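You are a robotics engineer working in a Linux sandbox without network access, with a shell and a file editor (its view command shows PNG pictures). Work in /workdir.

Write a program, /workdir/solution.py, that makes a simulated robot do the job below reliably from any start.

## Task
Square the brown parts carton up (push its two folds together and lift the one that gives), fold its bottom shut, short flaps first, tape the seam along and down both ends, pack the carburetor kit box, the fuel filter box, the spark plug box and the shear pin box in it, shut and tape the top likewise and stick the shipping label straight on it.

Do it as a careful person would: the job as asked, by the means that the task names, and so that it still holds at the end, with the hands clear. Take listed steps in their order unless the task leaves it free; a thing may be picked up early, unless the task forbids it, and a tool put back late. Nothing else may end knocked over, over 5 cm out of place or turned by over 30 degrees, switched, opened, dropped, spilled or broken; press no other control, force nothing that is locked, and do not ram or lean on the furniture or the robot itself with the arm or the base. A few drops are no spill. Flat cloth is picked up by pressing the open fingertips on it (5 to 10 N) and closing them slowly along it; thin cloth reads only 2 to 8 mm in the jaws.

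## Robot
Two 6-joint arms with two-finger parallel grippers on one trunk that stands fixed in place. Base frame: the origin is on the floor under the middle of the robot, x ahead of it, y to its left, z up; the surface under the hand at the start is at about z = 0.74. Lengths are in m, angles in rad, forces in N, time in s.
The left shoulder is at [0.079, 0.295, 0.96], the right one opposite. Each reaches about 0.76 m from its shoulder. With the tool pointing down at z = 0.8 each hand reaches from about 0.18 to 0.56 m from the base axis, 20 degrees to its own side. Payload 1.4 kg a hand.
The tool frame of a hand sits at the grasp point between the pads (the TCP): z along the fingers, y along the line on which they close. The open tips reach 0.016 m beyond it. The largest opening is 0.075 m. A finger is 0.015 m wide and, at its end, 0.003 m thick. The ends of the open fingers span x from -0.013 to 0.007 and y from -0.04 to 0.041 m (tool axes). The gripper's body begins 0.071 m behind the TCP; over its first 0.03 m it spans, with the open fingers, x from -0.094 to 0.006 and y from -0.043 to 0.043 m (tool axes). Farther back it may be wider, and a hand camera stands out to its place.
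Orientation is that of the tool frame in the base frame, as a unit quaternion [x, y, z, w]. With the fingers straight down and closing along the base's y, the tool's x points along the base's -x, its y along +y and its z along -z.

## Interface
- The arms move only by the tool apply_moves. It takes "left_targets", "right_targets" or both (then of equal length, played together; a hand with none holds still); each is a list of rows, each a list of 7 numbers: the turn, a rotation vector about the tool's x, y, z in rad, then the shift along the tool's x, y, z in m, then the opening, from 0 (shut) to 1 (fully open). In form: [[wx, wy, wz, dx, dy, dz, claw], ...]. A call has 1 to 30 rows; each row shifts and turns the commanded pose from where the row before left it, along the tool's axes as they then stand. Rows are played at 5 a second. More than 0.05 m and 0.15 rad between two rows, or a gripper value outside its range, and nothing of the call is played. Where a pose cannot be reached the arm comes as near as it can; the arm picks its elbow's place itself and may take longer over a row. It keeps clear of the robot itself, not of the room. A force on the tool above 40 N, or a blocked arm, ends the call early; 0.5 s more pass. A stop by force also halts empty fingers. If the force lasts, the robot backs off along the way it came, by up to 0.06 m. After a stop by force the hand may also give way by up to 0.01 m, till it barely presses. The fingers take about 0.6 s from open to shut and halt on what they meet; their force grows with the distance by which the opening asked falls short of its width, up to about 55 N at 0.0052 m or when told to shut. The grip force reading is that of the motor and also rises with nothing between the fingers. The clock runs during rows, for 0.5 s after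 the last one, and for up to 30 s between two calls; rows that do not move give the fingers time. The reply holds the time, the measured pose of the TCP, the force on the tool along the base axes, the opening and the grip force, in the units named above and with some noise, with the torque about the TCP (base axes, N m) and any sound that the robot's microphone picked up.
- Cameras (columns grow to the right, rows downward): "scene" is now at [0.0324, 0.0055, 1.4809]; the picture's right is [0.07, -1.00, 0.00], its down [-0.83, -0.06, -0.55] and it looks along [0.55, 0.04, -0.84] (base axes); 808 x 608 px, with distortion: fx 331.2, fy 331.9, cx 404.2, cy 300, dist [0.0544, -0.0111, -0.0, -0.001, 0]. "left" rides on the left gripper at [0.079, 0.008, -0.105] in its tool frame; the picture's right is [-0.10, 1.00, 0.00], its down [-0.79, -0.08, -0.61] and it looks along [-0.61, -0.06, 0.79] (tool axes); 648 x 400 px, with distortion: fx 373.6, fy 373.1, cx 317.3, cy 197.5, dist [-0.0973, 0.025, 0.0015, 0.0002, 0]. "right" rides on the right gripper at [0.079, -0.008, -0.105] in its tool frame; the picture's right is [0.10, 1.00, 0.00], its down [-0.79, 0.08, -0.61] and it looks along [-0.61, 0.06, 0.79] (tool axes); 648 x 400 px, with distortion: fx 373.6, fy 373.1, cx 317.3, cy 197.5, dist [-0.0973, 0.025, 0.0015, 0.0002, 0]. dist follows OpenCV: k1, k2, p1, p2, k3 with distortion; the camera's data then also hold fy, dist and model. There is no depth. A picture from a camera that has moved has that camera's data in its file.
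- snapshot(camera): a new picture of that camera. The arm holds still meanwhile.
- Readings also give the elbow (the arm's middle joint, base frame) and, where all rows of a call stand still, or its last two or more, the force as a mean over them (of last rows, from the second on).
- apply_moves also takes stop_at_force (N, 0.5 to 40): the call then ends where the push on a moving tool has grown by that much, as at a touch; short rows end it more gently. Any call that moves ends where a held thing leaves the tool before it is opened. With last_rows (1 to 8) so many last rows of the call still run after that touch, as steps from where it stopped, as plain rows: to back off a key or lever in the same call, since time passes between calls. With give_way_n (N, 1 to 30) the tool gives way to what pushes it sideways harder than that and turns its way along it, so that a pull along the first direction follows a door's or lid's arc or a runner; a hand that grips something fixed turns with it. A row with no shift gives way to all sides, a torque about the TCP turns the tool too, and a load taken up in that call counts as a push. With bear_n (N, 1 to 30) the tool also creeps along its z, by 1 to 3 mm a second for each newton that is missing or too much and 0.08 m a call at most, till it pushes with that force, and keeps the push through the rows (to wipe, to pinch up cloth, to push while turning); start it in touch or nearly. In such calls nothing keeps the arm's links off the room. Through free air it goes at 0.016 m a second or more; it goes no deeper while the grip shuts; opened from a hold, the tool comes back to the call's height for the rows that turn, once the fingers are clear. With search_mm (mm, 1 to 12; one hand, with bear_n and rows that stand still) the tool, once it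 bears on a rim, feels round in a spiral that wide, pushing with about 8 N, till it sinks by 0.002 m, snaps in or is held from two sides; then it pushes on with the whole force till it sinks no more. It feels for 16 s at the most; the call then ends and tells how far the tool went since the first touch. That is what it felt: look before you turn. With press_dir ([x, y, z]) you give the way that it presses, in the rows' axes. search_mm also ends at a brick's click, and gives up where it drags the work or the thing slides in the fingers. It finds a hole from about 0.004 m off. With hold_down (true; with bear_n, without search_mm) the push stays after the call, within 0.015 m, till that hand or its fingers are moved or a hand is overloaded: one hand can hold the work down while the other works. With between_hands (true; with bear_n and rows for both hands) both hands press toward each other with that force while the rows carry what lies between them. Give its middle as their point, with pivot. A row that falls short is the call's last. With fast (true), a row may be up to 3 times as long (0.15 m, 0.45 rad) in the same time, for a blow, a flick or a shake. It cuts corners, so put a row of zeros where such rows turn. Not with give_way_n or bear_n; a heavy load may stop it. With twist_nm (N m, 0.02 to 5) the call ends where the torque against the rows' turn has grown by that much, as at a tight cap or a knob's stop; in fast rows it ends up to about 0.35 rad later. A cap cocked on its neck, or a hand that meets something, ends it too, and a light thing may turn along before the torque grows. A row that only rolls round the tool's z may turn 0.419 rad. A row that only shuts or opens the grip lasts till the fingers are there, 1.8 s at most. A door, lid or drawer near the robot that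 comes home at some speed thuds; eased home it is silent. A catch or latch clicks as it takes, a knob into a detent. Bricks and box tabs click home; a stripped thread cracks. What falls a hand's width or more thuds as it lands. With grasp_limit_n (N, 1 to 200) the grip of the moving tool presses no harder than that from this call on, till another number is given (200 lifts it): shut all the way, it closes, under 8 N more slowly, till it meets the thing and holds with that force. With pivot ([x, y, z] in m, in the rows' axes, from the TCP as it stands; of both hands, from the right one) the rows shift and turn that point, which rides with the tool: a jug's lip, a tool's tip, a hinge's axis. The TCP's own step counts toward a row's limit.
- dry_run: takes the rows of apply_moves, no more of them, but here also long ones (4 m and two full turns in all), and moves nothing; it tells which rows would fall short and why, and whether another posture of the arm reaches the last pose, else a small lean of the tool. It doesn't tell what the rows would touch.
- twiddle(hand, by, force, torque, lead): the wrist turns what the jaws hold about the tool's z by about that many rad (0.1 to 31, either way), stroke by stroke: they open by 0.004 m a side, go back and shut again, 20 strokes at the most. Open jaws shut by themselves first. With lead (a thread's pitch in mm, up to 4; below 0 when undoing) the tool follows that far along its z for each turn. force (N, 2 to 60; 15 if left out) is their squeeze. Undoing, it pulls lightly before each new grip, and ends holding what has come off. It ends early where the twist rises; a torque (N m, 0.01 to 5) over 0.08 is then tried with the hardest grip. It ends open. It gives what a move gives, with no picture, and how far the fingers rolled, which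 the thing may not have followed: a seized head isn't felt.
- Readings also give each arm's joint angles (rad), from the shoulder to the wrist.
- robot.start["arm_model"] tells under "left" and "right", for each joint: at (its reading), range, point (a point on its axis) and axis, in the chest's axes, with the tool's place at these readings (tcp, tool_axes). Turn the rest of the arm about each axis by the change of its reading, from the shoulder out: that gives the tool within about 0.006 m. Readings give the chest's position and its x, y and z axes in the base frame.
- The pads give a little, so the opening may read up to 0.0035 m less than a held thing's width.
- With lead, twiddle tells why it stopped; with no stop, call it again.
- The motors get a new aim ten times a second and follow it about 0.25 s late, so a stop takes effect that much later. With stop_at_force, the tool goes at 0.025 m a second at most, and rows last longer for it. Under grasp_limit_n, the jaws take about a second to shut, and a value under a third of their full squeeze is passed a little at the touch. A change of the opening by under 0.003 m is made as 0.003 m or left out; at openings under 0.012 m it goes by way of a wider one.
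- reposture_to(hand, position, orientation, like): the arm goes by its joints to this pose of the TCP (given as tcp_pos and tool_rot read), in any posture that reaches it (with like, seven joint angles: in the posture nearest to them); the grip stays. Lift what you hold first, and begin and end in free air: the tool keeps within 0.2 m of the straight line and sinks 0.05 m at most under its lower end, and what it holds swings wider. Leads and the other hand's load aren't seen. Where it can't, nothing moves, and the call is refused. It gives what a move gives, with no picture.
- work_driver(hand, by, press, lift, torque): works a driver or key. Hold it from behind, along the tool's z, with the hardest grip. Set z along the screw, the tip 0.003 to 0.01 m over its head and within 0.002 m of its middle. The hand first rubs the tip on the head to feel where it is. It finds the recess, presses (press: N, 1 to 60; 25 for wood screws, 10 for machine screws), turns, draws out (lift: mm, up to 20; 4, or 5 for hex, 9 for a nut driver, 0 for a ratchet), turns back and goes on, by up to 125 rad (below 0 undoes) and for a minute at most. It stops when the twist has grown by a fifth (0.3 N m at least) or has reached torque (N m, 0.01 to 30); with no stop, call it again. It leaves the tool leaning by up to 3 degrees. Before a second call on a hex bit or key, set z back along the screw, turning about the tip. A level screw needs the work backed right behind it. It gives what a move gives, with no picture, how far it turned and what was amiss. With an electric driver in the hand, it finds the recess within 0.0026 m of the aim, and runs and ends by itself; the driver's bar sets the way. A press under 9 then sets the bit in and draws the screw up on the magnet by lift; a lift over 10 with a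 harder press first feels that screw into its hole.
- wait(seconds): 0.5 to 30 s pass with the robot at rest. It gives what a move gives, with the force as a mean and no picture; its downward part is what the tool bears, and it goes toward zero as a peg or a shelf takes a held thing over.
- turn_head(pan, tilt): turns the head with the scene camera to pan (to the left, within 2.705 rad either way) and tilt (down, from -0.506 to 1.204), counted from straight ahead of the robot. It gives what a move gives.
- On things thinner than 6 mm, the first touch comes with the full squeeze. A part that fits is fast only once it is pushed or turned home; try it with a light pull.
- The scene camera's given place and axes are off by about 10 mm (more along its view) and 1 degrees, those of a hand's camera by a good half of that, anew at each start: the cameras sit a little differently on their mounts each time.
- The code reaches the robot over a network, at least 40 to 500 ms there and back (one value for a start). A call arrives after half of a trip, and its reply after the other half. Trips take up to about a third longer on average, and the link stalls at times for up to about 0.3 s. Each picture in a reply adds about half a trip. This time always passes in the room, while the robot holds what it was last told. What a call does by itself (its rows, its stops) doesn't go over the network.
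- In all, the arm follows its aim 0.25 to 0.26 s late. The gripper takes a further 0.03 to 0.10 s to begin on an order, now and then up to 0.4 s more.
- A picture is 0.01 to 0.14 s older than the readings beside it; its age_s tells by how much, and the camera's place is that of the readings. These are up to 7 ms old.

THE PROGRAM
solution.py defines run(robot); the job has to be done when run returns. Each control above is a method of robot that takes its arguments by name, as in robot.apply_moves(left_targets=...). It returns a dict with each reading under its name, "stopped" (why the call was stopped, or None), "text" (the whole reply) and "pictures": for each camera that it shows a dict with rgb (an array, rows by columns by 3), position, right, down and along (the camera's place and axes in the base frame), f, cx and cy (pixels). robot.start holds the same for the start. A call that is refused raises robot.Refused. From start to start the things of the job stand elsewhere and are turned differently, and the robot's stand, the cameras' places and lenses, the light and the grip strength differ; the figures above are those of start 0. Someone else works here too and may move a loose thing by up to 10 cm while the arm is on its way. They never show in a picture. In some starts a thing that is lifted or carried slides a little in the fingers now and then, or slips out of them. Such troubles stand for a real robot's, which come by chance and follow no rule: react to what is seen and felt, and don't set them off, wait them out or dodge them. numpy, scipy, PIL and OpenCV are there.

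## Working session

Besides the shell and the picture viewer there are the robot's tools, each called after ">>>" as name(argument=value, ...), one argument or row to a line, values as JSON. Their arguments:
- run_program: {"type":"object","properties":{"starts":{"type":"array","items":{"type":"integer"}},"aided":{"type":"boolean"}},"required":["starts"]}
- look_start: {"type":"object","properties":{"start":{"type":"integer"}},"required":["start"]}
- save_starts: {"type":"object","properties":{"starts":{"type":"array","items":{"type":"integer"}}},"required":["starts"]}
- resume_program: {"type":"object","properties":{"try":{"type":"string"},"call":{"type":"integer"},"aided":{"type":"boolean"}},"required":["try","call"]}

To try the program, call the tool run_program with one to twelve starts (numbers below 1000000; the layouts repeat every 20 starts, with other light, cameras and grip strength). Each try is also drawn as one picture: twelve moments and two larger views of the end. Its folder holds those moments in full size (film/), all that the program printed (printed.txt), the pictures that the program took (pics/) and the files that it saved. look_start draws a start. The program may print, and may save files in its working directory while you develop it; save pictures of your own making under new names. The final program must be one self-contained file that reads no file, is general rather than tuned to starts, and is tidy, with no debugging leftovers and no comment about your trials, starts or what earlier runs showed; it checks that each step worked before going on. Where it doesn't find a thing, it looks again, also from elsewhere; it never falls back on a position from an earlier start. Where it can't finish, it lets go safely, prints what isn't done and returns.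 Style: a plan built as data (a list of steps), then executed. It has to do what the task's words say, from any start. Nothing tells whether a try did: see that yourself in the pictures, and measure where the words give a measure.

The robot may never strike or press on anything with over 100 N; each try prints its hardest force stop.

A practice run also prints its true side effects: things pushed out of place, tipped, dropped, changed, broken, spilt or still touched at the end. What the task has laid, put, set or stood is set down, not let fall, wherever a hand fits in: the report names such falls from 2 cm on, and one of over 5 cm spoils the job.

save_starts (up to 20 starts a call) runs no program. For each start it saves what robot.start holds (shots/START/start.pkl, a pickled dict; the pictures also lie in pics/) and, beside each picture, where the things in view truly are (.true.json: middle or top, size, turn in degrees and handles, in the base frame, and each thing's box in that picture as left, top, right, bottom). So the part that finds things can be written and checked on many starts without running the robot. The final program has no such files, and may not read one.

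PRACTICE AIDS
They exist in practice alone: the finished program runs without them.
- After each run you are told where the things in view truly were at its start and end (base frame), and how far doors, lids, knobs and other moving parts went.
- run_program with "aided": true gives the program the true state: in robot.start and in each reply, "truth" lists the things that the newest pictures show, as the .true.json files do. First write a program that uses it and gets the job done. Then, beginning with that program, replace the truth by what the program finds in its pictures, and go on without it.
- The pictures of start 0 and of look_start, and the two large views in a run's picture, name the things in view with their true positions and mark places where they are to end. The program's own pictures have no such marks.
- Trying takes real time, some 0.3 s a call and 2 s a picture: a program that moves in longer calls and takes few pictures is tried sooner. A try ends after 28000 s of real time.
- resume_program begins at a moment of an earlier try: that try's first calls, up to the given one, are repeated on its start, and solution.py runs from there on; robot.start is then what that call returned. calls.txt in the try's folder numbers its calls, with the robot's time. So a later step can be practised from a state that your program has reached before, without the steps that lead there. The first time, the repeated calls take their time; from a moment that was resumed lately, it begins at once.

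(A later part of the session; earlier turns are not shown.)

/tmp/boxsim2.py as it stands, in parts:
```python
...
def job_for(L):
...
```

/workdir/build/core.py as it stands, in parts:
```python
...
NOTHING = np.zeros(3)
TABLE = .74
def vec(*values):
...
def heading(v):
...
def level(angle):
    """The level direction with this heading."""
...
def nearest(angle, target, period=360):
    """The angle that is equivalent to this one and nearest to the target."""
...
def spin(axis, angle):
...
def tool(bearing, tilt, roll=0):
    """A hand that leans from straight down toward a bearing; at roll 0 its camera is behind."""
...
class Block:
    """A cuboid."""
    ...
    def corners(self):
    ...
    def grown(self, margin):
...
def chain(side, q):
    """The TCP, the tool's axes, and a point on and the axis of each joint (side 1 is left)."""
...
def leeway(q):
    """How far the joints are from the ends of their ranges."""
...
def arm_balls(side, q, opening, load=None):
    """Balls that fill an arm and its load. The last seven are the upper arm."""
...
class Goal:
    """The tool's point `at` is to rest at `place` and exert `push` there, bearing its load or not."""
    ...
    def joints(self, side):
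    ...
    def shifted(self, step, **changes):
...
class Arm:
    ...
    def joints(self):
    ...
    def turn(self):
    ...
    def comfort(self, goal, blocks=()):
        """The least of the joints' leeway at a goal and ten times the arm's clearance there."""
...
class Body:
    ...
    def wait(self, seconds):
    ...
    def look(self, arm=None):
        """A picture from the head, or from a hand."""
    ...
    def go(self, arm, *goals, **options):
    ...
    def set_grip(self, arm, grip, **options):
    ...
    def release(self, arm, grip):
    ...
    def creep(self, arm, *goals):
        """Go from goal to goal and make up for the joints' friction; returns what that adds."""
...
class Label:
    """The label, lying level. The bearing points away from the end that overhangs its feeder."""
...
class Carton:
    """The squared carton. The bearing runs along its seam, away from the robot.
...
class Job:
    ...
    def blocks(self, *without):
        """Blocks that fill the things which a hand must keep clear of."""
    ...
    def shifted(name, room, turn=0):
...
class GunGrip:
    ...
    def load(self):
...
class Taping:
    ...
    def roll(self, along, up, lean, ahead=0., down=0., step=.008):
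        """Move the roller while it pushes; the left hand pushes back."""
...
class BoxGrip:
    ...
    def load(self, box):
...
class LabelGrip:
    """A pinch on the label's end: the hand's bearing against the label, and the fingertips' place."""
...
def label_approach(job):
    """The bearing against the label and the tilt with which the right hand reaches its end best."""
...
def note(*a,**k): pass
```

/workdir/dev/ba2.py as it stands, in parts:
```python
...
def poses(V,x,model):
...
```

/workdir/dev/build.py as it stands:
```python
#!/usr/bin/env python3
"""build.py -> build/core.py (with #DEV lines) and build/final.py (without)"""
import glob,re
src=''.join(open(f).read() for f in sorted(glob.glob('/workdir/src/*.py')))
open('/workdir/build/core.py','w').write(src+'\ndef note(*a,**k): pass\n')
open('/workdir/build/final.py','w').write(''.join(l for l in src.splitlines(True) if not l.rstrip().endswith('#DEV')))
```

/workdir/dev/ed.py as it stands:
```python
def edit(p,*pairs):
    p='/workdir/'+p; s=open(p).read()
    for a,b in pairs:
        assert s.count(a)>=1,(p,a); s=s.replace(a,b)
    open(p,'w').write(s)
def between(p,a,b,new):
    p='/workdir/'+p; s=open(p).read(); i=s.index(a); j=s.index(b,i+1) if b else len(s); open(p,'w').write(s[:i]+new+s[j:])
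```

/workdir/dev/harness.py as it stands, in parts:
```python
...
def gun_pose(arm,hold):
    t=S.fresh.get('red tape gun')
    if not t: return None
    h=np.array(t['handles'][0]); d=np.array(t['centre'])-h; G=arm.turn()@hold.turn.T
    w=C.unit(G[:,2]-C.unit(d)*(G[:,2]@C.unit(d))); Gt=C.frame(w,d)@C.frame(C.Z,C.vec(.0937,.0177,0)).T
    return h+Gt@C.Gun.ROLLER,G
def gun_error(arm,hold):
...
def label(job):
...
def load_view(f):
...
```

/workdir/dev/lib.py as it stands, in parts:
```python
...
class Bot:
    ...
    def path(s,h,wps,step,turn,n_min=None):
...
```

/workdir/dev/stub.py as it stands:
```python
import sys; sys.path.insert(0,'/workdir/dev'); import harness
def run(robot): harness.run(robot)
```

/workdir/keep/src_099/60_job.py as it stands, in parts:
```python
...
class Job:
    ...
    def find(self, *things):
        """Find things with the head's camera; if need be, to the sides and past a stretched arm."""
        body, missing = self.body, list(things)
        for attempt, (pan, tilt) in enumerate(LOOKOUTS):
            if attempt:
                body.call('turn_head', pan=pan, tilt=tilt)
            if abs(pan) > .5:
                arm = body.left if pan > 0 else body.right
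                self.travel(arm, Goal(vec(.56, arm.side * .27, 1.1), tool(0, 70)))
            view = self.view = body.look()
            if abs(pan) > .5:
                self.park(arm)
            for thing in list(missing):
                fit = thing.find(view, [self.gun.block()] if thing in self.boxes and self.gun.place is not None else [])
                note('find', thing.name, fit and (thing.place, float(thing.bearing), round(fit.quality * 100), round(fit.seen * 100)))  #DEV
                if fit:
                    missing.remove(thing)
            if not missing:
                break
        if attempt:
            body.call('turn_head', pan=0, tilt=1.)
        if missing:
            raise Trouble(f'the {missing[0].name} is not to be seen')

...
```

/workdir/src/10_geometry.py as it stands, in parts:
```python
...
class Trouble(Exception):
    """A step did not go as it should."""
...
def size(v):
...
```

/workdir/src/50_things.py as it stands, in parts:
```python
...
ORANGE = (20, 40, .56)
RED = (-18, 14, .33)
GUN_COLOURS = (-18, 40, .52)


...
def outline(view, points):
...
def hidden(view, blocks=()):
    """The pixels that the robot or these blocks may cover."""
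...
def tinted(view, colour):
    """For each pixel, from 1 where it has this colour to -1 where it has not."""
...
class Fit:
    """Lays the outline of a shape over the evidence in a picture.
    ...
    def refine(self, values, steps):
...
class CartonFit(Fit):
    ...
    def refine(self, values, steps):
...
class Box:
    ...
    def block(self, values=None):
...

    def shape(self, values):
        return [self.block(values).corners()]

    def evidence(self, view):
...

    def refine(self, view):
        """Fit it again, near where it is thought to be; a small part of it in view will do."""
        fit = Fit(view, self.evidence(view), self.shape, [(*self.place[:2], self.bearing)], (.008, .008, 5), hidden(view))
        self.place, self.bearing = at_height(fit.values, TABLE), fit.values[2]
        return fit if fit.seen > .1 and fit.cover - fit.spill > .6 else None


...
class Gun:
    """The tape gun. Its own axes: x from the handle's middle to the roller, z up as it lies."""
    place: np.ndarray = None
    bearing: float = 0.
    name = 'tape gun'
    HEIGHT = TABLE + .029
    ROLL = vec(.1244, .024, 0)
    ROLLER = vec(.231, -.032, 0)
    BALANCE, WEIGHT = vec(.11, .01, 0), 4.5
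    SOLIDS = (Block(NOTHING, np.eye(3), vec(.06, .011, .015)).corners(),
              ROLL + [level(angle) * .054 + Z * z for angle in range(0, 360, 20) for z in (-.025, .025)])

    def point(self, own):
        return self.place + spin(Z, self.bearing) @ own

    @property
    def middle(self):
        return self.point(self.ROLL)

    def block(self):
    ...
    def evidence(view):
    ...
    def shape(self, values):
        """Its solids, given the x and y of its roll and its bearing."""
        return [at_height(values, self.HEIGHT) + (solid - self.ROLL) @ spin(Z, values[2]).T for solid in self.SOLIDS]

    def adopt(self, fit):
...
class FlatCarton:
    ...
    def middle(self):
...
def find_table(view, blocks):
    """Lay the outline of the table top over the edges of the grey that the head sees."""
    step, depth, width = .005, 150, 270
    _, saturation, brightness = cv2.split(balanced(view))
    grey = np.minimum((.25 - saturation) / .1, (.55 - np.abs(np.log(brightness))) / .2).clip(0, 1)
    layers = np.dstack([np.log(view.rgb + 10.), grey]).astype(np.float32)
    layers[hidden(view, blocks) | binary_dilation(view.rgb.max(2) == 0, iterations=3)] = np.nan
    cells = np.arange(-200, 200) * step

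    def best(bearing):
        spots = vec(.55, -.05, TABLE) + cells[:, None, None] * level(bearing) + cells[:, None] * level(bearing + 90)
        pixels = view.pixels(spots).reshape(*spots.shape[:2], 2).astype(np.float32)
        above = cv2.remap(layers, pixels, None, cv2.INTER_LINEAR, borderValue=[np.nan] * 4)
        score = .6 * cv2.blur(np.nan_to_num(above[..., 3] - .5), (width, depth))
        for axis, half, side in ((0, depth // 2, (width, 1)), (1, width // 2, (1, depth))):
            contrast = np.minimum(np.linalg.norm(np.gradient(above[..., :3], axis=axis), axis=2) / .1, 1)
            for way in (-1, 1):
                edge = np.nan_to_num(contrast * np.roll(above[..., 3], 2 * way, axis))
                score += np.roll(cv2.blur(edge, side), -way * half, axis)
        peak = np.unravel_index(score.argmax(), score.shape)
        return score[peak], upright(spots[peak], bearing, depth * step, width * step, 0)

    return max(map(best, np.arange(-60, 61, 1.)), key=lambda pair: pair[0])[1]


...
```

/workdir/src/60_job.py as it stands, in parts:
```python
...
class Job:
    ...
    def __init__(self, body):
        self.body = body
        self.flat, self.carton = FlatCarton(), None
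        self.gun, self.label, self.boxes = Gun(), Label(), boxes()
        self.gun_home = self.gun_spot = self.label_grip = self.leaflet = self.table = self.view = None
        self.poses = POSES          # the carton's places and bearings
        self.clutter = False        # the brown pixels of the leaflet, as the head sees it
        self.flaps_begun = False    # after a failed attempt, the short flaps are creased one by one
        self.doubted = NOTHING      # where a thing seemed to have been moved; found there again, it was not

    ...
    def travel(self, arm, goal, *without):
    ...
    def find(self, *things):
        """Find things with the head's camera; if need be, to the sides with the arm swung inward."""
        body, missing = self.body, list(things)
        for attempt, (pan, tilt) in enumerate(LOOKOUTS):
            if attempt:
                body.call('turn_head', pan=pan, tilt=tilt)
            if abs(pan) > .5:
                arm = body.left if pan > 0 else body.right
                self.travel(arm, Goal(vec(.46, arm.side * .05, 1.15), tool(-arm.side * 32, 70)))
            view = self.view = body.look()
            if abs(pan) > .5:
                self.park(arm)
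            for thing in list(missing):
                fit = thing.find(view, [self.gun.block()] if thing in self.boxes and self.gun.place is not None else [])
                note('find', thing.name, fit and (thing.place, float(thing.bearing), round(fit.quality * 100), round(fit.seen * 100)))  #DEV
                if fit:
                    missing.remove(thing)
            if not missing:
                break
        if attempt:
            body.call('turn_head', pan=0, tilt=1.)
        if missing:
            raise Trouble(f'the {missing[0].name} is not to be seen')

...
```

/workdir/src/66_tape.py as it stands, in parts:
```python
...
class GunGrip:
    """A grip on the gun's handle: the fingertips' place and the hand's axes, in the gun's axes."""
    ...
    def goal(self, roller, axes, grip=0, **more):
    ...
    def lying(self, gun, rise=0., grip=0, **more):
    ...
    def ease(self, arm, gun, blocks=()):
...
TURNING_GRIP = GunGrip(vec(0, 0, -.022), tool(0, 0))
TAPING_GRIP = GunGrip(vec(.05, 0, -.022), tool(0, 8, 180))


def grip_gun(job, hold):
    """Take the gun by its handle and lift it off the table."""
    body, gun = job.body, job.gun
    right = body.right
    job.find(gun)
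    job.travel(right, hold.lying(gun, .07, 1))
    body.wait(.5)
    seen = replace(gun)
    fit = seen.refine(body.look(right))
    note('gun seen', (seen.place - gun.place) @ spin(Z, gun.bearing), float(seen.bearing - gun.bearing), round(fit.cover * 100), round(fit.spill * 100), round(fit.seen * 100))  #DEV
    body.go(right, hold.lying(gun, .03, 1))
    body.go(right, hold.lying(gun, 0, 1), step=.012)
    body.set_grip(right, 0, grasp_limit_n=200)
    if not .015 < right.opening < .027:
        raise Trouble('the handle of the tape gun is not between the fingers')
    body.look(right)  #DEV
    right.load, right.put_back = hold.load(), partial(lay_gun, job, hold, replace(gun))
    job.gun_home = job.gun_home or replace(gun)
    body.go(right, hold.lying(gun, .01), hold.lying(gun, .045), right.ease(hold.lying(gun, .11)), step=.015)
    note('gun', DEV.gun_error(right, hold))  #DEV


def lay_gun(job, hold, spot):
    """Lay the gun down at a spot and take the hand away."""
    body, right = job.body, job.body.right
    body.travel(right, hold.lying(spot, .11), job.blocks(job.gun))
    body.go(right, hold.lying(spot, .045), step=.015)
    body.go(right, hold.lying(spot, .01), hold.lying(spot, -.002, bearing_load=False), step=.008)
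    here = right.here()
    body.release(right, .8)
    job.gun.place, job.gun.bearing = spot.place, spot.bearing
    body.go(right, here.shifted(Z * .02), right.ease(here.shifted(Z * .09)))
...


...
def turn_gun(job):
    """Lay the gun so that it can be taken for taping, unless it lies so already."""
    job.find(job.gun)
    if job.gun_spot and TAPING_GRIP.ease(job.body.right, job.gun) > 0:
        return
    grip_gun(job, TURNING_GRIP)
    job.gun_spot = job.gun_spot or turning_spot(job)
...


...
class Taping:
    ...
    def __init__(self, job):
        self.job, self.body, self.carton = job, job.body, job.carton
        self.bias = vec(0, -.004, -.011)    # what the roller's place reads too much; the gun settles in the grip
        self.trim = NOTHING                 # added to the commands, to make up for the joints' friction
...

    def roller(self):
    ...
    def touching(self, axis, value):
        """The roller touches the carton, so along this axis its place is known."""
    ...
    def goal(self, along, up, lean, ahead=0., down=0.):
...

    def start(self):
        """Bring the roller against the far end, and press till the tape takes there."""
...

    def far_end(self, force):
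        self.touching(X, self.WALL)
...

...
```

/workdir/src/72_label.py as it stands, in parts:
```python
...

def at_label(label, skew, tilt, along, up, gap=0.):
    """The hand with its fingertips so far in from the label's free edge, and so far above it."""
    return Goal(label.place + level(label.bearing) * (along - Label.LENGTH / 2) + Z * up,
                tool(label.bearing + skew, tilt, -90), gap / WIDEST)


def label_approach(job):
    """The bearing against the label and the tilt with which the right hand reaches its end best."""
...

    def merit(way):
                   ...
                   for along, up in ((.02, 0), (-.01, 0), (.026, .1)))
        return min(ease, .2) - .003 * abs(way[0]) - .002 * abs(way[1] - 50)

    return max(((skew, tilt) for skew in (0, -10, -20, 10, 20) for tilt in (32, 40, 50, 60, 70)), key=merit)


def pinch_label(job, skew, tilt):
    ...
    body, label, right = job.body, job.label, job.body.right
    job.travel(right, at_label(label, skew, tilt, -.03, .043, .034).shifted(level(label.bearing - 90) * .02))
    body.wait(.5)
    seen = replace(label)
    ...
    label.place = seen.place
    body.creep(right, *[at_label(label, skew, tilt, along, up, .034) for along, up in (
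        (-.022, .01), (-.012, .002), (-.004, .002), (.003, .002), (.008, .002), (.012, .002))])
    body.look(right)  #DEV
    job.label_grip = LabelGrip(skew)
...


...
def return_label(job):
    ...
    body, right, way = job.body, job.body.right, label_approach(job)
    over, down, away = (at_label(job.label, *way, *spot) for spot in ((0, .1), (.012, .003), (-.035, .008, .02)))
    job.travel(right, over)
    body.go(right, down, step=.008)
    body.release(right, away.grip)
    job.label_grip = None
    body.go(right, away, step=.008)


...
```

```bash
cd /workdir; dev/py <<'E'
from ed import *
edit('src/50_things.py',
('"""Lay the outline of the table top over the edges of the grey that the head sees."""\n    step, depth, width = .005, 150, 270','"""Lay the outline of the table top round the blocks, over the edges of the grey that the head sees."""\n    step, depth, width, origin = .005, 150, 270, vec(.55, -.05, TABLE)'),
("spots = vec(.55, -.05, TABLE) + cells[:, None, None]","middles = np.array([block.middle - origin for block in blocks]) @ spin(Z, bearing)\n        spots = origin + cells[:, None, None]"),
("""                score += np.roll(cv2.blur(edge, side), -way * half, axis)
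""","""                score += np.roll(cv2.blur(edge, side), -way * half, axis)
            score -= np.expand_dims(np.abs(cells[:, None] - middles[:, axis]).max(1) > half * step, 1 - axis)
"""),
("""    def refine(self, view):
        starts = [vec(*self.middle[:2] + shift, self.bearing) for shift in product((0, -.02, .02), repeat=2)]
        return self.adopt(Fit(view, self.evidence(view), self.shape, starts, (.008, .008, 4), hidden(view)))
""","""    def refine(self, view):
        \"\"\"Fit it again from close by, where glare spares only the red of its handle and hub.\"\"\"
        starts = [vec(*self.middle[:2] + shift, self.bearing) for shift in product((0, -.02, .02), repeat=2)]
        return self.adopt(Fit(view, tinted(view, PALE_RED), partial(self.shape, solids=(self.HANDLE, self.HUB)),
                              starts, (.008, .008, 4), hidden(view)))
"""),
("""    SOLIDS = (Block(NOTHING, np.eye(3), vec(.06, .011, .015)).corners(),
              ROLL + [level(angle) * .054 + Z * z for angle in range(0, 360, 20) for z in (-.025, .025)])
""","""    HANDLE = Block(NOTHING, np.eye(3), vec(.06, .011, .015)).corners()
    REEL = ROLL + [level(angle) * .054 + Z * z for angle in range(0, 360, 20) for z in (-.025, .025)]
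    HUB = ROLL + [level(angle) * .038 + Z * .026 for angle in range(0, 360, 20)]
"""),
("def shape(self, values):\n        \"\"\"Its solids,","def shape(self, values, solids=(HANDLE, REEL)):\n        \"\"\"Its solids,"),
("for solid in self.SOLIDS]","for solid in solids]"),
("RED = (-18, 14, .33)\n","RED = (-18, 14, .33)\nPALE_RED = (-25, 14, .16)\n"))
E
grep -n "ORANGE" src/*.py; python3 dev/build.py; dev/py <<'E'
import harness as H, numpy as np, pickle, glob, cv2
C=H.C
j=pickle.load(open(glob.glob('/workdir/runs/107_start66/ck01_*.pkl')[0],'rb'))[0]
v=H.load_view('/workdir/runs/107_start66/v071_scene.pkl'); t=C.find_table(v,[b.grown(.01) for b in j.blocks()[:-1]]); print(t.middle-t.axes[:,0]*.375)
v=H.load_view('/workdir/runs/107_start66/v090_scene.pkl'); r=j.body.right
spot=C.Gun(C.vec(.15,-.66,.769),170)
for x,y,z,b,t in ((.56,-.27,1.1,0,70),(.46,-.05,1.15,32,70),(.56,-.05,1.12,27,80),(.6,-.08,1.1,22,85),(.55,.05,1.12,35,85),(.62,-.15,1.12,15,85),(.66,-.3,1.12,0,85),(.05,-.7,1.1,-90,60),(-.1,-.62,1.1,-115,50),(-.25,-.55,1.1,-140,50)):
    g=C.Goal(C.vec(x,y,z),C.tool(b,t),1); q=g.joints(-1); v.robot=C.arm_balls(-1,q,.075); h=C.hidden(v); out=[]
    for s in (j.gun,spot):
        m=np.zeros(h.shape,np.uint8)
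        for so in s.shape((*s.middle[:2],s.bearing)): cv2.fillConvexPoly(m,C.outline(v,so).round().astype(np.int32),1)
        out.append(round(1-h[m>0].mean(),2))
    print(x,y,z,b,t,'leeway %.2f'%C.leeway(q),'elbow',C.chain(-1,q)[2][2].round(2),out)
for f in sorted(glob.glob('/workdir/runs/107_start*/v*_right.pkl')):
    v=H.load_view(f)
    if 'gun' in v.step and 'red tape gun' in v.truth:
        t=v.truth['red tape gun']; g=C.Gun(np.array(t['handles'][0]),t['yaw']); d=np.array(t['centre'])-g.place; g.bearing=C.heading(d)-10.7; s=C.replace(g); fit=s.refine(v)
        print(f[-26:],v.step,((s.place-g.place)@C.spin(C.Z,g.bearing)*1e3).round()[:2],round(C.nearest(s.bearing-g.bearing,0)),'%.2f %.2f %.2f'%(fit.cover,fit.spill,fit.seen))
E
```

```text
src/50_things.py:7:ORANGE = (20, 40, .56)
[ 0.112 -0.085  0.74 ]
0.56 -0.27 1.1 0 70 leeway 1.28 elbow [ 0.08 -0.3   1.22] [np.float64(0.58), np.float64(0.74)]
0.46 -0.05 1.15 32 70 leeway 1.20 elbow [ 0.06 -0.3   1.22] [np.float64(0.32), np.float64(0.55)]
0.56 -0.05 1.12 27 80 leeway 1.35 elbow [ 0.12 -0.27  1.22] [np.float64(0.95), np.float64(0.96)]
0.6 -0.08 1.1 22 85 leeway 1.18 elbow [ 0.14 -0.27  1.22] [np.float64(0.98), np.float64(1.0)]
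0.55 0.05 1.12 35 85 leeway 1.28 elbow [ 0.14 -0.24  1.21] [np.float64(0.98), np.float64(1.0)]
0.62 -0.15 1.12 15 85 leeway 1.26 elbow [ 0.14 -0.28  1.22] [np.float64(0.98), np.float64(1.0)]
0.66 -0.3 1.12 0 85 leeway 1.28 elbow [ 0.16 -0.3   1.21] [np.float64(0.98), np.float64(1.0)]
0.05 -0.7 1.1 -90 60 leeway 0.97 elbow [ 0.06 -0.25  1.22] [np.float64(0.33), np.float64(0.66)]
-0.1 -0.62 1.1 -115 50 leeway 0.54 elbow [ 0.08 -0.26  1.22] [np.float64(0.57), np.float64(0.79)]
-0.25 -0.55 1.1 -140 50 leeway 0.11 elbow [ 0.07 -0.29  1.22] [np.float64(0.29), np.float64(0.59)]
107_start54/v068_right.pkl turn gun [-0. -3.] 2 0.89 0.00 0.82
107_start54/v072_right.pkl turn gun [ 1. -2.] 1 0.88 0.00 0.50
107_start54/v084_right.pkl take gun [ 7. -3.] 2 0.94 0.01 0.22
107_start54/v088_right.pkl take gun [ 7. -3.] 1 0.93 0.01 0.10
107_start54/v101_right.pkl return gun [ 2. -4.] 2 0.89 0.00 0.87
107_start54/v105_right.pkl return gun [ 4. -4.] 3 0.91 0.00 0.50
107_start66/v095_right.pkl turn gun [-10. -19.] 2 0.90 0.00 0.80
107_start66/v099_right.pkl turn gun [-17. -18.] 4 0.90 0.00 0.43
107_start67/v068_right.pkl turn gun [-7.  0.] 1 0.87 0.00 0.78
107_start67/v072_right.pkl turn gun [-18.   0.] 2 0.88 0.00 0.37
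107_start67/v084_right.pkl take gun [ 9. -5.] 1 0.92 0.02 0.20
107_start67/v088_right.pkl take gun [10. -6.] 1 0.93 0.01 0.08
107_start67/v101_right.pkl return gun [ 2. -7.] 2 0.89 0.00 0.87
107_start67/v105_right.pkl return gun [ 6. -6.] 1 0.85 0.00 0.50
107_start68/v068_right.pkl turn gun [-3.  8.] 1 0.92 0.00 0.87
107_start68/v072_right.pkl turn gun [-18.   6.] 0 0.88 0.00 0.40
107_start68/v084_right.pkl take gun [  0. -10.] 2 0.95 0.01 0.21
107_start68/v088_right.pkl take gun [  2. -18.] 5 0.93 0.01 0.08
107_start68/v101_right.pkl return gun [-2. -6.] 1 0.92 0.00 0.91
107_start68/v105_right.pkl return gun [-3. -5.] 1 0.91 0.00 0.47
```

```bash
cd /workdir; dev/py <<'E'
from ed import *
edit('src/50_things.py',("ORANGE = (20, 40, .56)\n",""))
edit('src/60_job.py',("Goal(vec(.46, arm.side * .05, 1.15), tool(-arm.side * 32, 70))","Goal(vec(.57, 0, 1.14), tool(-arm.side * 30, 85))"),
("to the sides with the arm swung inward.","to the sides and past a stretched arm."),
("        self.gun_home = self.gun_spot = self.label_grip = self.leaflet = self.table = self.view = None\n",
 "        self.gun_home = self.gun_sighted = None     # the gun's own place, as the hand and as the head saw it\n        self.gun_spot = self.label_grip = self.leaflet = self.table = self.view = None\n"))
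between('src/66_tape.py','def grip_gun(','def lay_gun(','''def see_gun(body, gun):
    """Correct the gun's place by the right hand's camera."""
    body.wait(.5)
    seen = replace(gun)
    fit = seen.refine(body.look(body.right))
    note('gun seen', (seen.place - gun.place) @ spin(Z, gun.bearing), float(seen.bearing - gun.bearing), round(fit.cover * 100), round(fit.spill * 100))  #DEV
    if fit.cover - fit.spill < .65 or size(seen.place - gun.place) > .045 or abs(seen.bearing - gun.bearing) > 15:
        raise Trouble('the tape gun is not where it was')
    gun.place, gun.bearing = seen.place, seen.bearing


def grip_gun(job, hold):
    """Take the gun by its handle and lift it off the table."""
    body, gun, right = job.body, job.gun, job.body.right
    job.find(gun)
    sighted = replace(gun)
    job.travel(right, hold.lying(gun, .07, 1))
    see_gun(body, gun)
    body.go(right, hold.lying(gun, .055, 1), hold.lying(gun, .03, 1))
    body.go(right, hold.lying(gun, 0, 1), step=.012)
    body.set_grip(right, 0, grasp_limit_n=200)
    if not .015 < right.opening < .027:
        raise Trouble('the handle of the tape gun is not between the fingers')
    body.look(right)  #DEV
    right.load, right.put_back = hold.load(), partial(lay_gun, job, hold, replace(gun))
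    if job.gun_home is None:
        job.gun_home, job.gun_sighted = replace(gun), sighted
    body.go(right, hold.lying(gun, .01), hold.lying(gun, .045), right.ease(hold.lying(gun, .11)), step=.015)
    note('gun', DEV.gun_error(right, hold))  #DEV


''')
edit('src/66_tape.py',("""    job.find(job.gun)
    if size(job.gun.block().middle - job.gun_home.block().middle) > .032 or abs(
            job.gun.bearing - job.gun_home.bearing) > 15:
""","""    job.find(job.gun)
    now, before = job.gun, job.gun_sighted
    if size(now.block().middle - before.block().middle) > .032 or abs(now.bearing - before.bearing) > 15:
"""),
("TAPING_GRIP = GunGrip(vec(.05, 0, -.022)","TAPING_GRIP = GunGrip(vec(.046, 0, -.022)"),
("self.bias = vec(0, -.004, -.011)    # what the roller's place reads too much; the gun settles in the grip","self.bias = vec(0, -.004, -.016)    # what the roller's place reads too much"))
between('src/66_tape.py','    def start(self):','    def far_end(','''    def meet_far_end(self, up):
        self.roll(self.WALL + .03, up + .008, 2, step=.02)
        for along in np.arange(self.WALL + .005, self.WALL - .07, -.012):
            self.roll(along, up, 2)
            if self.roller()[0] - along > .016:
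                return True
        return False

    def start(self):
        """Press the roller against the far end till the tape takes there; returns the force that it took.

        If the roller is too low, the gun's frame meets the carton's edge first.
        """
        self.body.travel(self.body.right, self.goal(self.WALL + .035, .05, 5), self.job.blocks(self.job.gun))
        for up in (self.START, self.START + .012):
            if self.meet_far_end(up):
                for force, rise in zip((7, 7, 7.5, 8, 8.5), np.linspace(.004, .012, 5)):
                    self.touching(X, self.WALL)
                    self.roll(self.WALL, up + rise, 2, -force)
                    if self.rips:
                        return force
        self.roll(self.WALL + .035, up, 2)
        self.roll(self.WALL + .035, .06, 5, step=.02)
        raise Trouble('the tape does not take on the far end')

''')
E
python3 dev/build.py; sed -n '/^class Label/,/^class FlatCarton/p' src/50_things.py; sed -n '/^def tool/,/^$/p' src/10_geometry.py
```

```text
class Label:
    """The label, lying level. The bearing points away from the end that overhangs its feeder."""
    place: np.ndarray = None
    bearing: float = 0.
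    height: float = TABLE + .075
    laid: bool = False
    name = 'shipping label'
    LENGTH, WIDTH = .114, .076

    def block(self, values=None):
        x, y, bearing = (*self.place[:2], self.bearing) if values is None else values
        return upright((x, y), bearing, self.LENGTH, self.WIDTH, 0, self.height)

    def shape(self, values):
        return [self.block(values).corners()]

    def feeder(self):
        return upright(self.place + level(self.bearing) * .026, self.bearing, .125, .125, .075)

    @staticmethod
    def evidence(view):
        _, saturation, brightness = cv2.split(balanced(view))
        white = np.minimum((brightness - 1.35) / .25, (.25 - saturation) / .05).clip(-1, 1)
        return without_holes(white) if view.side else without_lettering(view, white)

    def find(self, view, blocks=()):
        far = self.place is not None and ~covered(view, [self.block().grown(.12)])
        fit = search(view, self.evidence(view), self.shape, self.height, range(0, 180, 15), hidden(view, blocks) | far)
        if fit:
            self.place = at_height(fit.values, self.height)
            self.bearing = nearest(fit.values[2], heading(self.place) / 2, 180)
        return fit

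    def refine(self, view, by_size=False):
        """Fit it again, near where it is thought to be. From close by, its size can also tell its height."""
        ray = unit(at_height(self.place, self.height) - view.place) * by_size
        fit = Fit(view, self.evidence(view), lambda values: [self.block(values[:3]).corners() + ray * values[3]],
                  [(*self.place[:2], self.bearing, 0)], (.008, .008, 5, .02), hidden(view))
        self.place, self.bearing = at_height(fit.values, self.height) + ray * fit.values[3], fit.values[2]
        self.height = self.place[2]
        return fit


@dataclass(eq=False)
class FlatCarton:
def tool(bearing, tilt, roll=0):
    """A hand that leans from straight down toward a bearing; at roll 0 its camera is behind."""
    return spin(Z, bearing) @ spin(Y, -tilt) @ frame(-Z, -X) @ spin(Z, roll)

def tool_along(value, table):
    """The hand for a value between those of a table {value: (bearing, tilt, roll)}."""
    return tool(*[np.interp(value, list(table), column) for column in zip(*table.values())])
```

```bash
cd /workdir; cat > /tmp/l6.py <<'E'
import sys,time; sys.path[:0]=['/workdir/dev']
import harness as H, boxsim, numpy as np
C=H.C
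def new(label,skew,tilt,along,up,gap=0.):
    return C.LabelGrip(skew).goal(label.place+C.level(label.bearing)*(along-C.Label.LENGTH/2)+C.Z*up,label.bearing,90-tilt,gap)
old=C.at_label
for L in range(20):
    j=boxsim.job_for(L); j.carton=C.Carton(*j.poses['labelling'],np.array([90.,90,90,90]),2); r=j.body.right
    for b in j.boxes: b.packed=True
    bl=[b.grown(-.008) for b in j.blocks(j.label)[:-1]]; out=[]
    for f in (old,new):
        C.at_label=f; w=C.label_approach(j)
        e=[round(r.comfort(f(j.label,*w,a,u,.034),bl)*100) for a,u in ((-.022,.01),(-.01,0),(.003,0),(.02,0),(.026,.1))]
        e.append(round(100*r.comfort(f(j.label,*w,-.03,.043,.034).shifted(C.level(j.label.bearing-90)*.02),bl)))
        out.append(f'{str(w):10} {str(e):30}')
    print(L,j.label.place[:2].round(2),round(j.label.bearing),*out)
E
python3 /tmp/l6.py
```

```text
0 [ 0.61 -0.27] 14 (0, 50)    [37, 38, 38, 39, 39, 33]       (0, 50)    [37, 38, 38, 39, 39, 33]      
1 [ 0.64 -0.31] -1 (0, 50)    [56, 56, 55, 55, 55, 52]       (0, 50)    [56, 56, 55, 55, 55, 52]      
2 [ 0.66 -0.31] -5 (0, 50)    [49, 46, 45, 48, 61, 57]       (0, 50)    [49, 46, 45, 48, 61, 57]      
3 [ 0.51 -0.21] -15 (0, 50)    [68, 70, 73, 78, 92, 62]       (0, 50)    [68, 70, 73, 78, 92, 62]      
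4 [ 0.66 -0.24] -2 (0, 50)    [52, 49, 52, 56, 68, 58]       (0, 50)    [52, 49, 52, 56, 68, 58]      
5 [ 0.59 -0.35] 0 (0, 50)    [48, 48, 48, 48, 48, 43]       (0, 50)    [48, 48, 48, 48, 48, 43]      
6 [ 0.22 -0.48] -57 (-10, 32)  [2, 4, 11, 17, 49, -1]         (-20, 32)  [-2, 11, 19, 29, 58, -5]      
7 [ 0.7  -0.41] 22 (-10, 60)  [22, 23, 24, 26, 26, 19]       (0, 70)    [18, 19, 20, 21, 22, 15]      
8 [ 0.58 -0.29] 0 (0, 50)    [60, 59, 59, 58, 58, 56]       (0, 50)    [60, 59, 59, 58, 58, 56]      
9 [ 0.6  -0.35] -3 (0, 50)    [52, 52, 52, 52, 52, 48]       (0, 50)    [52, 52, 52, 52, 52, 48]      
10 [ 0.56 -0.38] 10 (0, 32)    [16, 11, 12, 19, 20, 10]       (0, 32)    [16, 11, 12, 19, 20, 10]      
11 [ 0.58 -0.31] -9 (0, 32)    [23, 13, 12, 13, 75, 54]       (0, 32)    [23, 13, 12, 13, 75, 54]      
12 [ 0.39 -0.35] 0 (0, 32)    [16, 18, 22, 28, 49, 24]       (0, 32)    [16, 18, 22, 28, 49, 24]      
13 [ 0.54 -0.24] 0 (0, 50)    [51, 55, 60, 67, 69, 48]       (0, 50)    [51, 55, 60, 67, 69, 48]      
14 [ 0.51 -0.27] 12 (0, 50)    [29, 33, 38, 44, 44, 31]       (0, 50)    [29, 33, 38, 44, 44, 31]      
15 [ 0.59 -0.27] -3 (0, 50)    [71, 70, 69, 68, 68, 67]       (0, 50)    [71, 70, 69, 68, 68, 67]      
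16 [ 0.49 -0.31] 0 (0, 50)    [22, 26, 31, 38, 55, 22]       (0, 50)    [22, 26, 31, 38, 55, 22]      
17 [ 0.5  -0.23] -5 (0, 50)    [44, 48, 52, 58, 73, 41]       (0, 50)    [44, 48, 52, 58, 73, 41]      
18 [ 0.69 -0.17] -19 (0, 50)    [22, 22, 30, 42, 69, 50]       (0, 50)    [22, 22, 30, 42, 69, 50]      
19 [ 0.58 -0.33] 11 (0, 32)    [26, 19, 20, 26, 31, 23]       (0, 32)    [26, 19, 20, 26, 31, 23]      
```

```bash
cd /workdir; dev/py <<'E'
from ed import *
between('src/72_label.py','def at_label(','def label_approach(','''def at_label(label, skew, tilt, along, up, gap=0.):
    """The hand with its fingertips so far in from the label's free edge, and so far above it."""
    tip = label.place + level(label.bearing) * (along - Label.LENGTH / 2) + Z * up
    return LabelGrip(skew).goal(tip, label.bearing, 90 - tilt, gap)


''')
edit('src/72_label.py',
("return min(ease, .2) - .003 * abs(way[0]) - .002 * abs(way[1] - 50)","return min(ease, .2) - .002 * abs(way[0]) - .002 * abs(way[1] - 50)"),
("for skew in (0, -10, -20, 10, 20) for tilt","for skew in (0, -10, -20, -30, 10, 20) for tilt"),
("""    job.travel(right, at_label(label, skew, tilt, -.03, .043, .034).shifted(level(label.bearing - 90) * .02))
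""","""
    def hand(along, up):
        return at_label(label, skew, tilt, along, up, .034)

    def ease(goal):
        return min(.14, right.comfort(goal))

    views = [hand(along, up).shifted(level(label.bearing - 90) * .02) for along, up in ((-.03, .043), (-.015, .06), (-.005, .075))]
    job.travel(right, max(views, key=ease))
"""),
("""    body.creep(right, *[at_label(label, skew, tilt, along, up, .034) for along, up in (
        (-.022, .01), (-.012, .002), (-.004, .002), (.003, .002), (.008, .002), (.012, .002))])
""","""    first = max((-.022, -.012, -.004, .003), key=lambda along: ease(hand(along, .01)))
    note('label first', first, ease(hand(first, .01)))  #DEV
    body.creep(right, hand(first, .01), *[hand(along, .002) for along in (-.012, -.004, .003, .008, .012) if along > first])
"""))
E
python3 dev/build.py; sed -i 's/for f in (old,new):/for f in (old,):/' /tmp/l6.py; python3 /tmp/l6.py | awk '$1==6||$1==7||$1==10||$1==11||$1==12||$1==19||$1==18'; cat > solution.py <<'E'
import sys; sys.path.insert(0,'/workdir/dev'); import harness as H
C=H.C
def run(robot):
    S=C.Step
    H.run(robot, plan=[S('look round',C.survey),S('turn gun',C.turn_gun),S('take gun',C.grip_gun,(C.TAPING_GRIP,)),S('put gun',C.put_gun),S('return gun',C.return_gun),S('take label',C.take_label),S('look',lambda j:j.body.look()),S('return label',C.return_label)], strict=True)
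E
```

```text
6 [ 0.22 -0.48] -57 (-30, 32)  [2, 14, 26, 35, 56, -6]       
7 [ 0.7  -0.41] 22 (0, 70)    [18, 19, 20, 21, 22, 15]      
10 [ 0.56 -0.38] 10 (0, 32)    [16, 11, 12, 19, 20, 10]      
11 [ 0.58 -0.31] -9 (0, 32)    [23, 13, 12, 13, 75, 54]      
12 [ 0.39 -0.35] 0 (10, 32)   [19, 20, 24, 30, 35, 17]      
18 [ 0.69 -0.17] -19 (0, 50)    [22, 22, 30, 42, 69, 50]      
19 [ 0.58 -0.33] 11 (0, 32)    [26, 19, 20, 26, 31, 23]      
```

```bash
cd /workdir; dev/py <<'E'
from ed import *
edit('src/72_label.py',("- .002 * abs(way[0])","- .003 * abs(way[0])"),("(0, -10, -20, -30, 10, 20)","(0, -10, -20, 10, 20)"))
E
python3 dev/build.py; dev/py <<'E'
import harness as H, boxsim, numpy as np
C=H.C
for L in (7,6):
    j=boxsim.job_for(L); j.carton=C.Carton(*j.poses['labelling'],np.array([90.,90,90,90]),2); r=j.body.right
    for b in j.boxes: b.packed=True
    bl=[b.grown(-.008) for b in j.blocks(j.label)[:-1]]
    for skew in (0,-10,-20,-30):
        print(L,skew,[(t,round(100*min(r.comfort(C.at_label(j.label,skew,t,a,u,.034),bl) for a,u in ((.02,0),(-.01,0),(.026,.1))))) for t in (32,40,50,60,70)])
E
grep -h "^    label " runs/09*/log.txt runs/10*/log.txt | awk '{print $2,$3}' | sort | uniq -c
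```

```text
7 0 [(32, -7), (40, -5), (50, 0), (60, 8), (70, 19)]
7 -10 [(32, 0), (40, 3), (50, 8), (60, 16), (70, 25)]
7 -20 [(32, 6), (40, 9), (50, 14), (60, 21), (70, 29)]
7 -30 [(32, 9), (40, 13), (50, 18), (60, 25), (70, 32)]
6 0 [(32, -3), (40, -10), (50, -22), (60, -43), (70, -74)]
6 -10 [(32, 3), (40, -1), (50, -17), (60, -31), (70, -42)]
6 -20 [(32, 11), (40, -7), (50, -27), (60, -44), (70, -56)]
6 -30 [(32, 14), (40, -3), (50, -20), (60, -32), (70, -38)]
      4 -10 32
      3 -10 60
      4 0 32
     44 0 50
```

>>> run_program(
  starts=[66,67],
  aided=true,
)

```text
start 66: the program ran to its end; ended at 312 s after 191 calls; force stops 0; side effects: none; picture: runs/108_start66/film.png
truly, at the start (base frame, m): carburetor kit box middle [0.629, 0.15, 0.757], turned 6.0 degrees; brown parts carton inside top [0.249, -0.147, 0.818], turned -104.0 degrees; fuel filter box middle [0.513, 0.075, 0.761], turned -151.0 degrees; spark plug box middle [0.345, 0.072, 0.753], turned -134.0 degrees; shear pin box middle [0.519, 0.231, 0.755], turned -135.0 degrees; shipping label middle [0.223, -0.471, 0.815], turned -147.0 degrees; brown parts carton back top flap middle [0.348, -0.326, 0.751], turned to 0.0 degrees (shut 90.0, open 0.0); brown parts carton back wall middle [0.259, -0.304, 0.751], turned to 178.0 degrees (shut 90.0, open 0.0); brown parts carton front top flap middle [0.384, -0.181, 0.742], turned to 0.0 degrees (shut 90.0, open 0.0); brown parts carton left top flap middle [0.387, -0.151, 0.748], turned to 0.0 degrees (shut 90.0, open 0.0); brown parts carton left wall middle [0.302, -0.129, 0.748], turned to 2.0 degrees (shut 90.0, open 0.0); brown parts carton back bottom flap middle [0.17, -0.282, 0.751], turned to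 0.0 degrees (shut 90.0, open 0.0); brown parts carton front bottom flap middle [0.207, -0.137, 0.742], turned to 0.0 degrees (shut 90.0, open 0.0); brown parts carton left bottom flap middle [0.218, -0.108, 0.748], turned to 0.0 degrees (shut 90.0, open 0.0); label feeder middle [0.238, -0.493, 0.777], turned -147.0 degrees; carton leaflet middle [0.614, -0.409, 0.873], turned -137.0 degrees
truly, at the end (base frame, m): shipping label middle [0.22, -0.466, 0.815], turned -146.0 degrees; label feeder middle [0.238, -0.493, 0.777], turned -147.0 degrees; brown parts carton back wall middle [0.259, -0.304, 0.751], turned to 178.0 degrees (shut 90.0, open 0.0); brown parts carton back top flap middle [0.348, -0.326, 0.751], turned to 0.0 degrees (shut 90.0, open 0.0); carton leaflet middle [0.614, -0.409, 0.873], turned -137.0 degrees
truly, parts that move: brown parts carton back top flap turns from 90 (shut) to 0 (open) degrees: 0 at the start, 0 to 0 on the way, 0 at the end; brown parts carton back wall turns from 90 (shut) to 0 (open) degrees: 178 at the start, 178 to 178 on the way, 178 at the end; brown parts carton front top flap turns from 90 (shut) to 0 (open) degrees: 0 at the start, 0 to 0 on the way, 0 at the end; brown parts carton left top flap turns from 90 (shut) to 0 (open) degrees: 0 at the start, 0 to 0 on the way, 0 at the end; brown parts carton left wall turns from 90 (shut) to 0 (open) degrees: 2 at the start, 2 to 2 on the way, 2 at the end; brown parts carton back bottom flap turns from 90 (shut) to 0 (open) degrees: 0 at the start, 0 to 0 on the way, 0 at the end; brown parts carton front bottom flap turns from 90 (shut) to 0 (open) degrees: 0 at the start, 0 to 0 on the way, 0 at the end; brown parts carton left bottom flap turns from 90 (shut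) to 0 (open) degrees: 0 at the start, 0 to 0 on the way, 0 at the end

start 67: the program ran to its end; ended at 161 s after 92 calls; force stops 0; side effects: none; picture: runs/108_start67/film.png
truly, at the start (base frame, m): brown parts carton middle [0.458, -0.125, 0.742], turned -104.0 degrees; carburetor kit box middle [0.542, 0.147, 0.757], turned -168.0 degrees; brown parts carton inside top [0.413, -0.114, 0.818], turned -104.0 degrees; fuel filter box middle [0.665, -0.044, 0.761], turned -176.0 degrees; spark plug box middle [0.385, 0.133, 0.753], turned -159.0 degrees; shear pin box middle [0.52, 0.288, 0.755], turned 14.0 degrees; shipping label middle [0.706, -0.412, 0.815], turned -69.0 degrees; brown parts carton back bottom flap middle [0.334, -0.248, 0.751], turned to 0.0 degrees (shut 90.0, open 0.0); brown parts carton front bottom flap middle [0.37, -0.103, 0.742], turned to 0.0 degrees (shut 90.0, open 0.0); brown parts carton left bottom flap middle [0.381, -0.075, 0.748], turned to 0.0 degrees (shut 90.0, open 0.0); brown parts carton back wall middle [0.422, -0.27, 0.751], turned to 178.0 degrees (shut 90.0, open 0.0); brown parts carton left wall middle [0.466, -0.096, 0.748], turned to 2.0 degrees (shut 90.0, open 0.0); brown parts carton back top flap middle [0.511, -0.293, 0.751], turned to 0.0 degrees (shut 90.0, open 0.0); brown parts carton front top flap middle [0.547, -0.147, 0.742], turned to 0.0 degrees (shut 90.0, open 0.0); brown parts carton left top flap middle [0.551, -0.117, 0.748], turned to 0.0 degrees (shut 90.0, open 0.0)
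truly, at the end (base frame, m): brown parts carton middle [0.458, -0.125, 0.742], turned -104.0 degrees; fuel filter box middle [0.665, -0.044, 0.761], turned -176.0 degrees; shipping label middle [0.706, -0.412, 0.815], turned -69.0 degrees; red tape gun middle [0.491, -0.576, 0.769], turned -107.0 degrees; brown parts carton right top flap middle [0.5, -0.321, 0.744], turned to -0.0 degrees (shut 90.0, open 0.0); brown parts carton back top flap middle [0.511, -0.293, 0.751], turned to 0.0 degrees (shut 90.0, open 0.0); brown parts carton right wall middle [0.415, -0.3, 0.744], turned to 2.0 degrees (shut 90.0, open 0.0); label feeder middle [0.73, -0.402, 0.777], turned -69.0 degrees; brown parts carton back wall middle [0.422, -0.27, 0.751], turned to 178.0 degrees (shut 90.0, open 0.0); brown parts carton right bottom flap middle [0.33, -0.279, 0.744], turned to -0.0 degrees (shut 90.0, open 0.0); brown parts carton back bottom flap middle [0.334, -0.248, 0.751], turned to 0.0 degrees (shut 90.0, open 0.0); brown parts carton front top flap middle [0.547, -0.147, 0.742], turned to 0.0 degrees (shut 90.0, open 0.0)
truly, parts that move: brown parts carton back bottom flap turns from 90 (shut) to 0 (open) degrees: 0 at the start, 0 to 0 on the way, 0 at the end; brown parts carton front bottom flap turns from 90 (shut) to 0 (open) degrees: 0 at the start, 0 to 0 on the way, 0 at the end; brown parts carton left bottom flap turns from 90 (shut) to 0 (open) degrees: 0 at the start, 0 to 0 on the way, 0 at the end; brown parts carton back wall turns from 90 (shut) to 0 (open) degrees: 178 at the start, 178 to 178 on the way, 178 at the end; brown parts carton left wall turns from 90 (shut) to 0 (open) degrees: 2 at the start, 2 to 2 on the way, 2 at the end; brown parts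 carton back top flap turns from 90 (shut) to 0 (open) degrees: 0 at the start, 0 to 0 on the way, 0 at the end; brown parts carton front top flap turns from 90 (shut) to 0 (open) degrees: 0 at the start, 0 to 0 on the way, 0 at the end; brown parts carton left top flap turns from 90 (shut) to 0 (open) degrees: 0 at the start, 0 to 0 on the way, 0 at the end
```

```bash
cd /workdir; for s in 66 67; do echo == $s; awk '/^== 1/{c++} c>=1' runs/108_start$s/log.txt | grep -E "gun |TROUBLE|GAP|@|label|miss|left b" | grep -v None| cut -c1-150; done; awk '/^== 5/{c++} c>=1' runs/108_start66/log.txt | grep '^#' | cut -c1-130;  python3 dev/views.py 3 0.7 - $(ls runs/108_start66/v*_right.pkl | tail -4) $(ls runs/108_start66/v*_scene.pkl | tail -2 | head -1) $(ls runs/108_start67/v*_right.pkl | tail -1)
```

```text
== 66
== 1 turn gun (call 72, t 121)
    find tape gun ([-18,-529,769] -36.9 87 98)
    find tape gun ([-18,-529,769] -36.9 88 98)
    gun seen [-10,-18,0] 2.1 91 0
    gun [4,2,-5]
== 2 take gun (call 107, t 185)
    find tape gun ([118,-624,769] -185.4 85 100)
    gun seen [15,15,0] 189m 95 2
    gun [-24,-13,-2]
== 3 put gun (call 126, t 213)
== 4 return gun (call 133, t 224)
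    find tape gun ([129,-627,769] -185.4 85 100)
    gun seen [-4,6,0] 1.0 94 0
    gun [-9,-11,-5]
    find tape gun ([-19,-537,769] -36.8 87 100)
== 5 take label (call 168, t 285)
    find shipping label ([221,-474,815] -57.0 97 98)
    label -20 32 [-10,-4,-4] 1.9 94
    label first 3m 106m
    GAP r body2
    miss [-2,0,-1]
    GAP r body4
    miss [0,-1,-1]
    GAP r body6
    miss [1,-1,1]
    left behind 0 
    GAP r body-0
== 7 return label (call 184, t 302)
    GAP r feeder7 label-3
    GAP r label6 body-27
  print: Trying to return label: the right hand falls short of its goal.
TROUBLE 7 Trouble('the right hand falls short of its goal')
  @ play:606 < move:633 < go:636 < return_label:2525 < carry_out:2684
  @ trouble:119 < carry_out:2688 < run:146
== 67
== 1 turn gun (call 63, t 114)
    find tape gun ([448,-584,769] 1.8 86 100)
    find tape gun ([448,-584,769] 1.9 87 100)
    gun seen [-6,-6,0] 975m 89 0
    gun [3,-1,-8]
== 2 take gun (call 80, t 144)
    find tape gun ([500,-495,769] -106.8 81 100)
    gun seen [5,2,0] 329m 93 2
TROUBLE 2 Trouble('a move ended early (stopped in row 10 (right hand): the held thing left the tool; the commanded pose is now the measured one)')
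  @ play:604 < move:633 < go:636 < grip_gun:1833 < carry_out:2684
  @ trouble:119 < carry_out:2688 < run:146
#169 look scene | 
#170 R 170,-433,892 e0,0,2 o34   | lw2
#171 wait   | lw2
#172 look right | lw2
#173 R 183,-433,822 e2,0,1 o34   | lw2
#174 R 184,-436,814 e2,1,2 o34   | lw2
#175 R 185,-440,812 e0,1,1 o34   | lw2
#176 look right | lw2
#177 R 190,-449,834 e5,-6,20 o0   | lw2
#178 look right | lw2
#179 R 189,-450,911 e-2,0,-1 o0   | lw2
#180 look right | lw2
#181 R 192,-446,958 e2,1,-2 o0   | lw2
#182 wait   | lw2
#183 look scene | lw2
#184 wait   | lw2
#185 R 178,-429,910 e-1,2,-1 o0   | lw2
#186 R 184,-443,834 e0,-2,18 o0   | lw2
#187 R 187,-439,817 e1,2,2 o20   | lw2
#188 R 181,-430,816 e20,-28,-2 o20  right hand out of reach, approached as far as the arm can: row 3 (row 3: the arm would meet th
#189 look scene | lw2
#190 look scene | lw2
#191 turn_head   | lw2
```

View /workdir/pics/a.png

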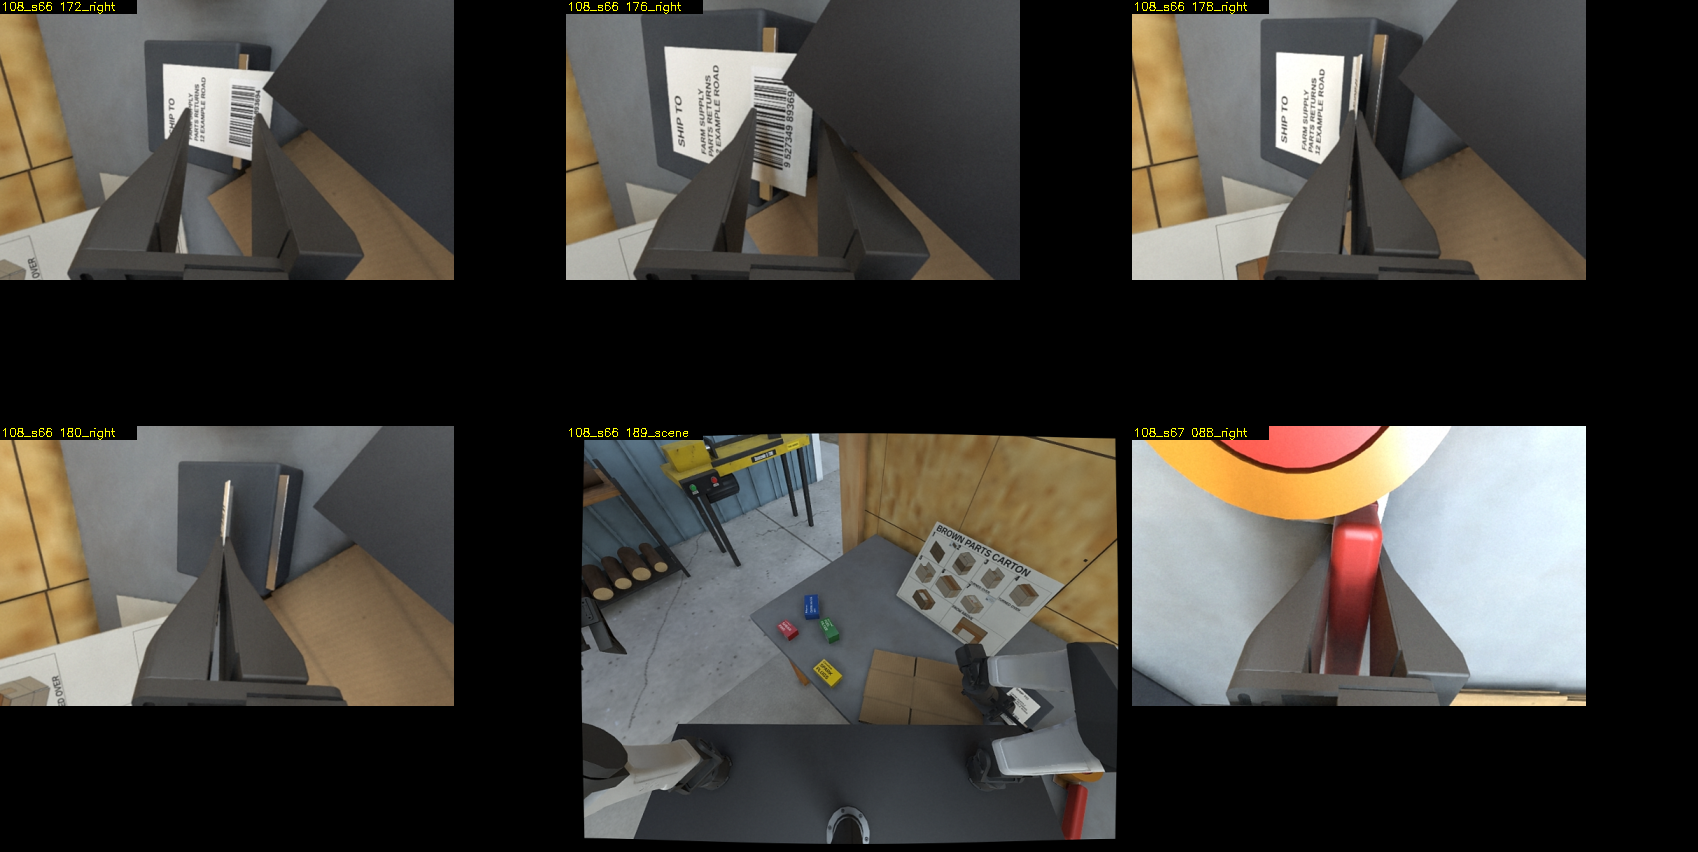

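```bash
cd /workdir; dev/py <<'E'
from ed import *
edit('src/72_label.py',("""    over, down, away = (at_label(job.label, *way, *spot) for spot in ((0, .1), (.012, .003), (-.035, .008, .02)))
    job.travel(right, over)
    body.go(right, down, step=.008)
    body.release(right, away.grip)
    job.label_grip = None
    body.go(right, away, step=.008)
""","""    down = at_label(job.label, *way, .012, .003)
    job.travel(right, down.shifted(Z * .1))
    body.go(right, down, step=.008)
    body.release(right, .3)
    job.label_grip = None
    body.go(right, down.shifted(-down.turn[:, 2] * .045, grip=.3), step=.008)
"""))
E
python3 dev/build.py; cp dev/stub.py solution.py
```

```text
(no output)
```

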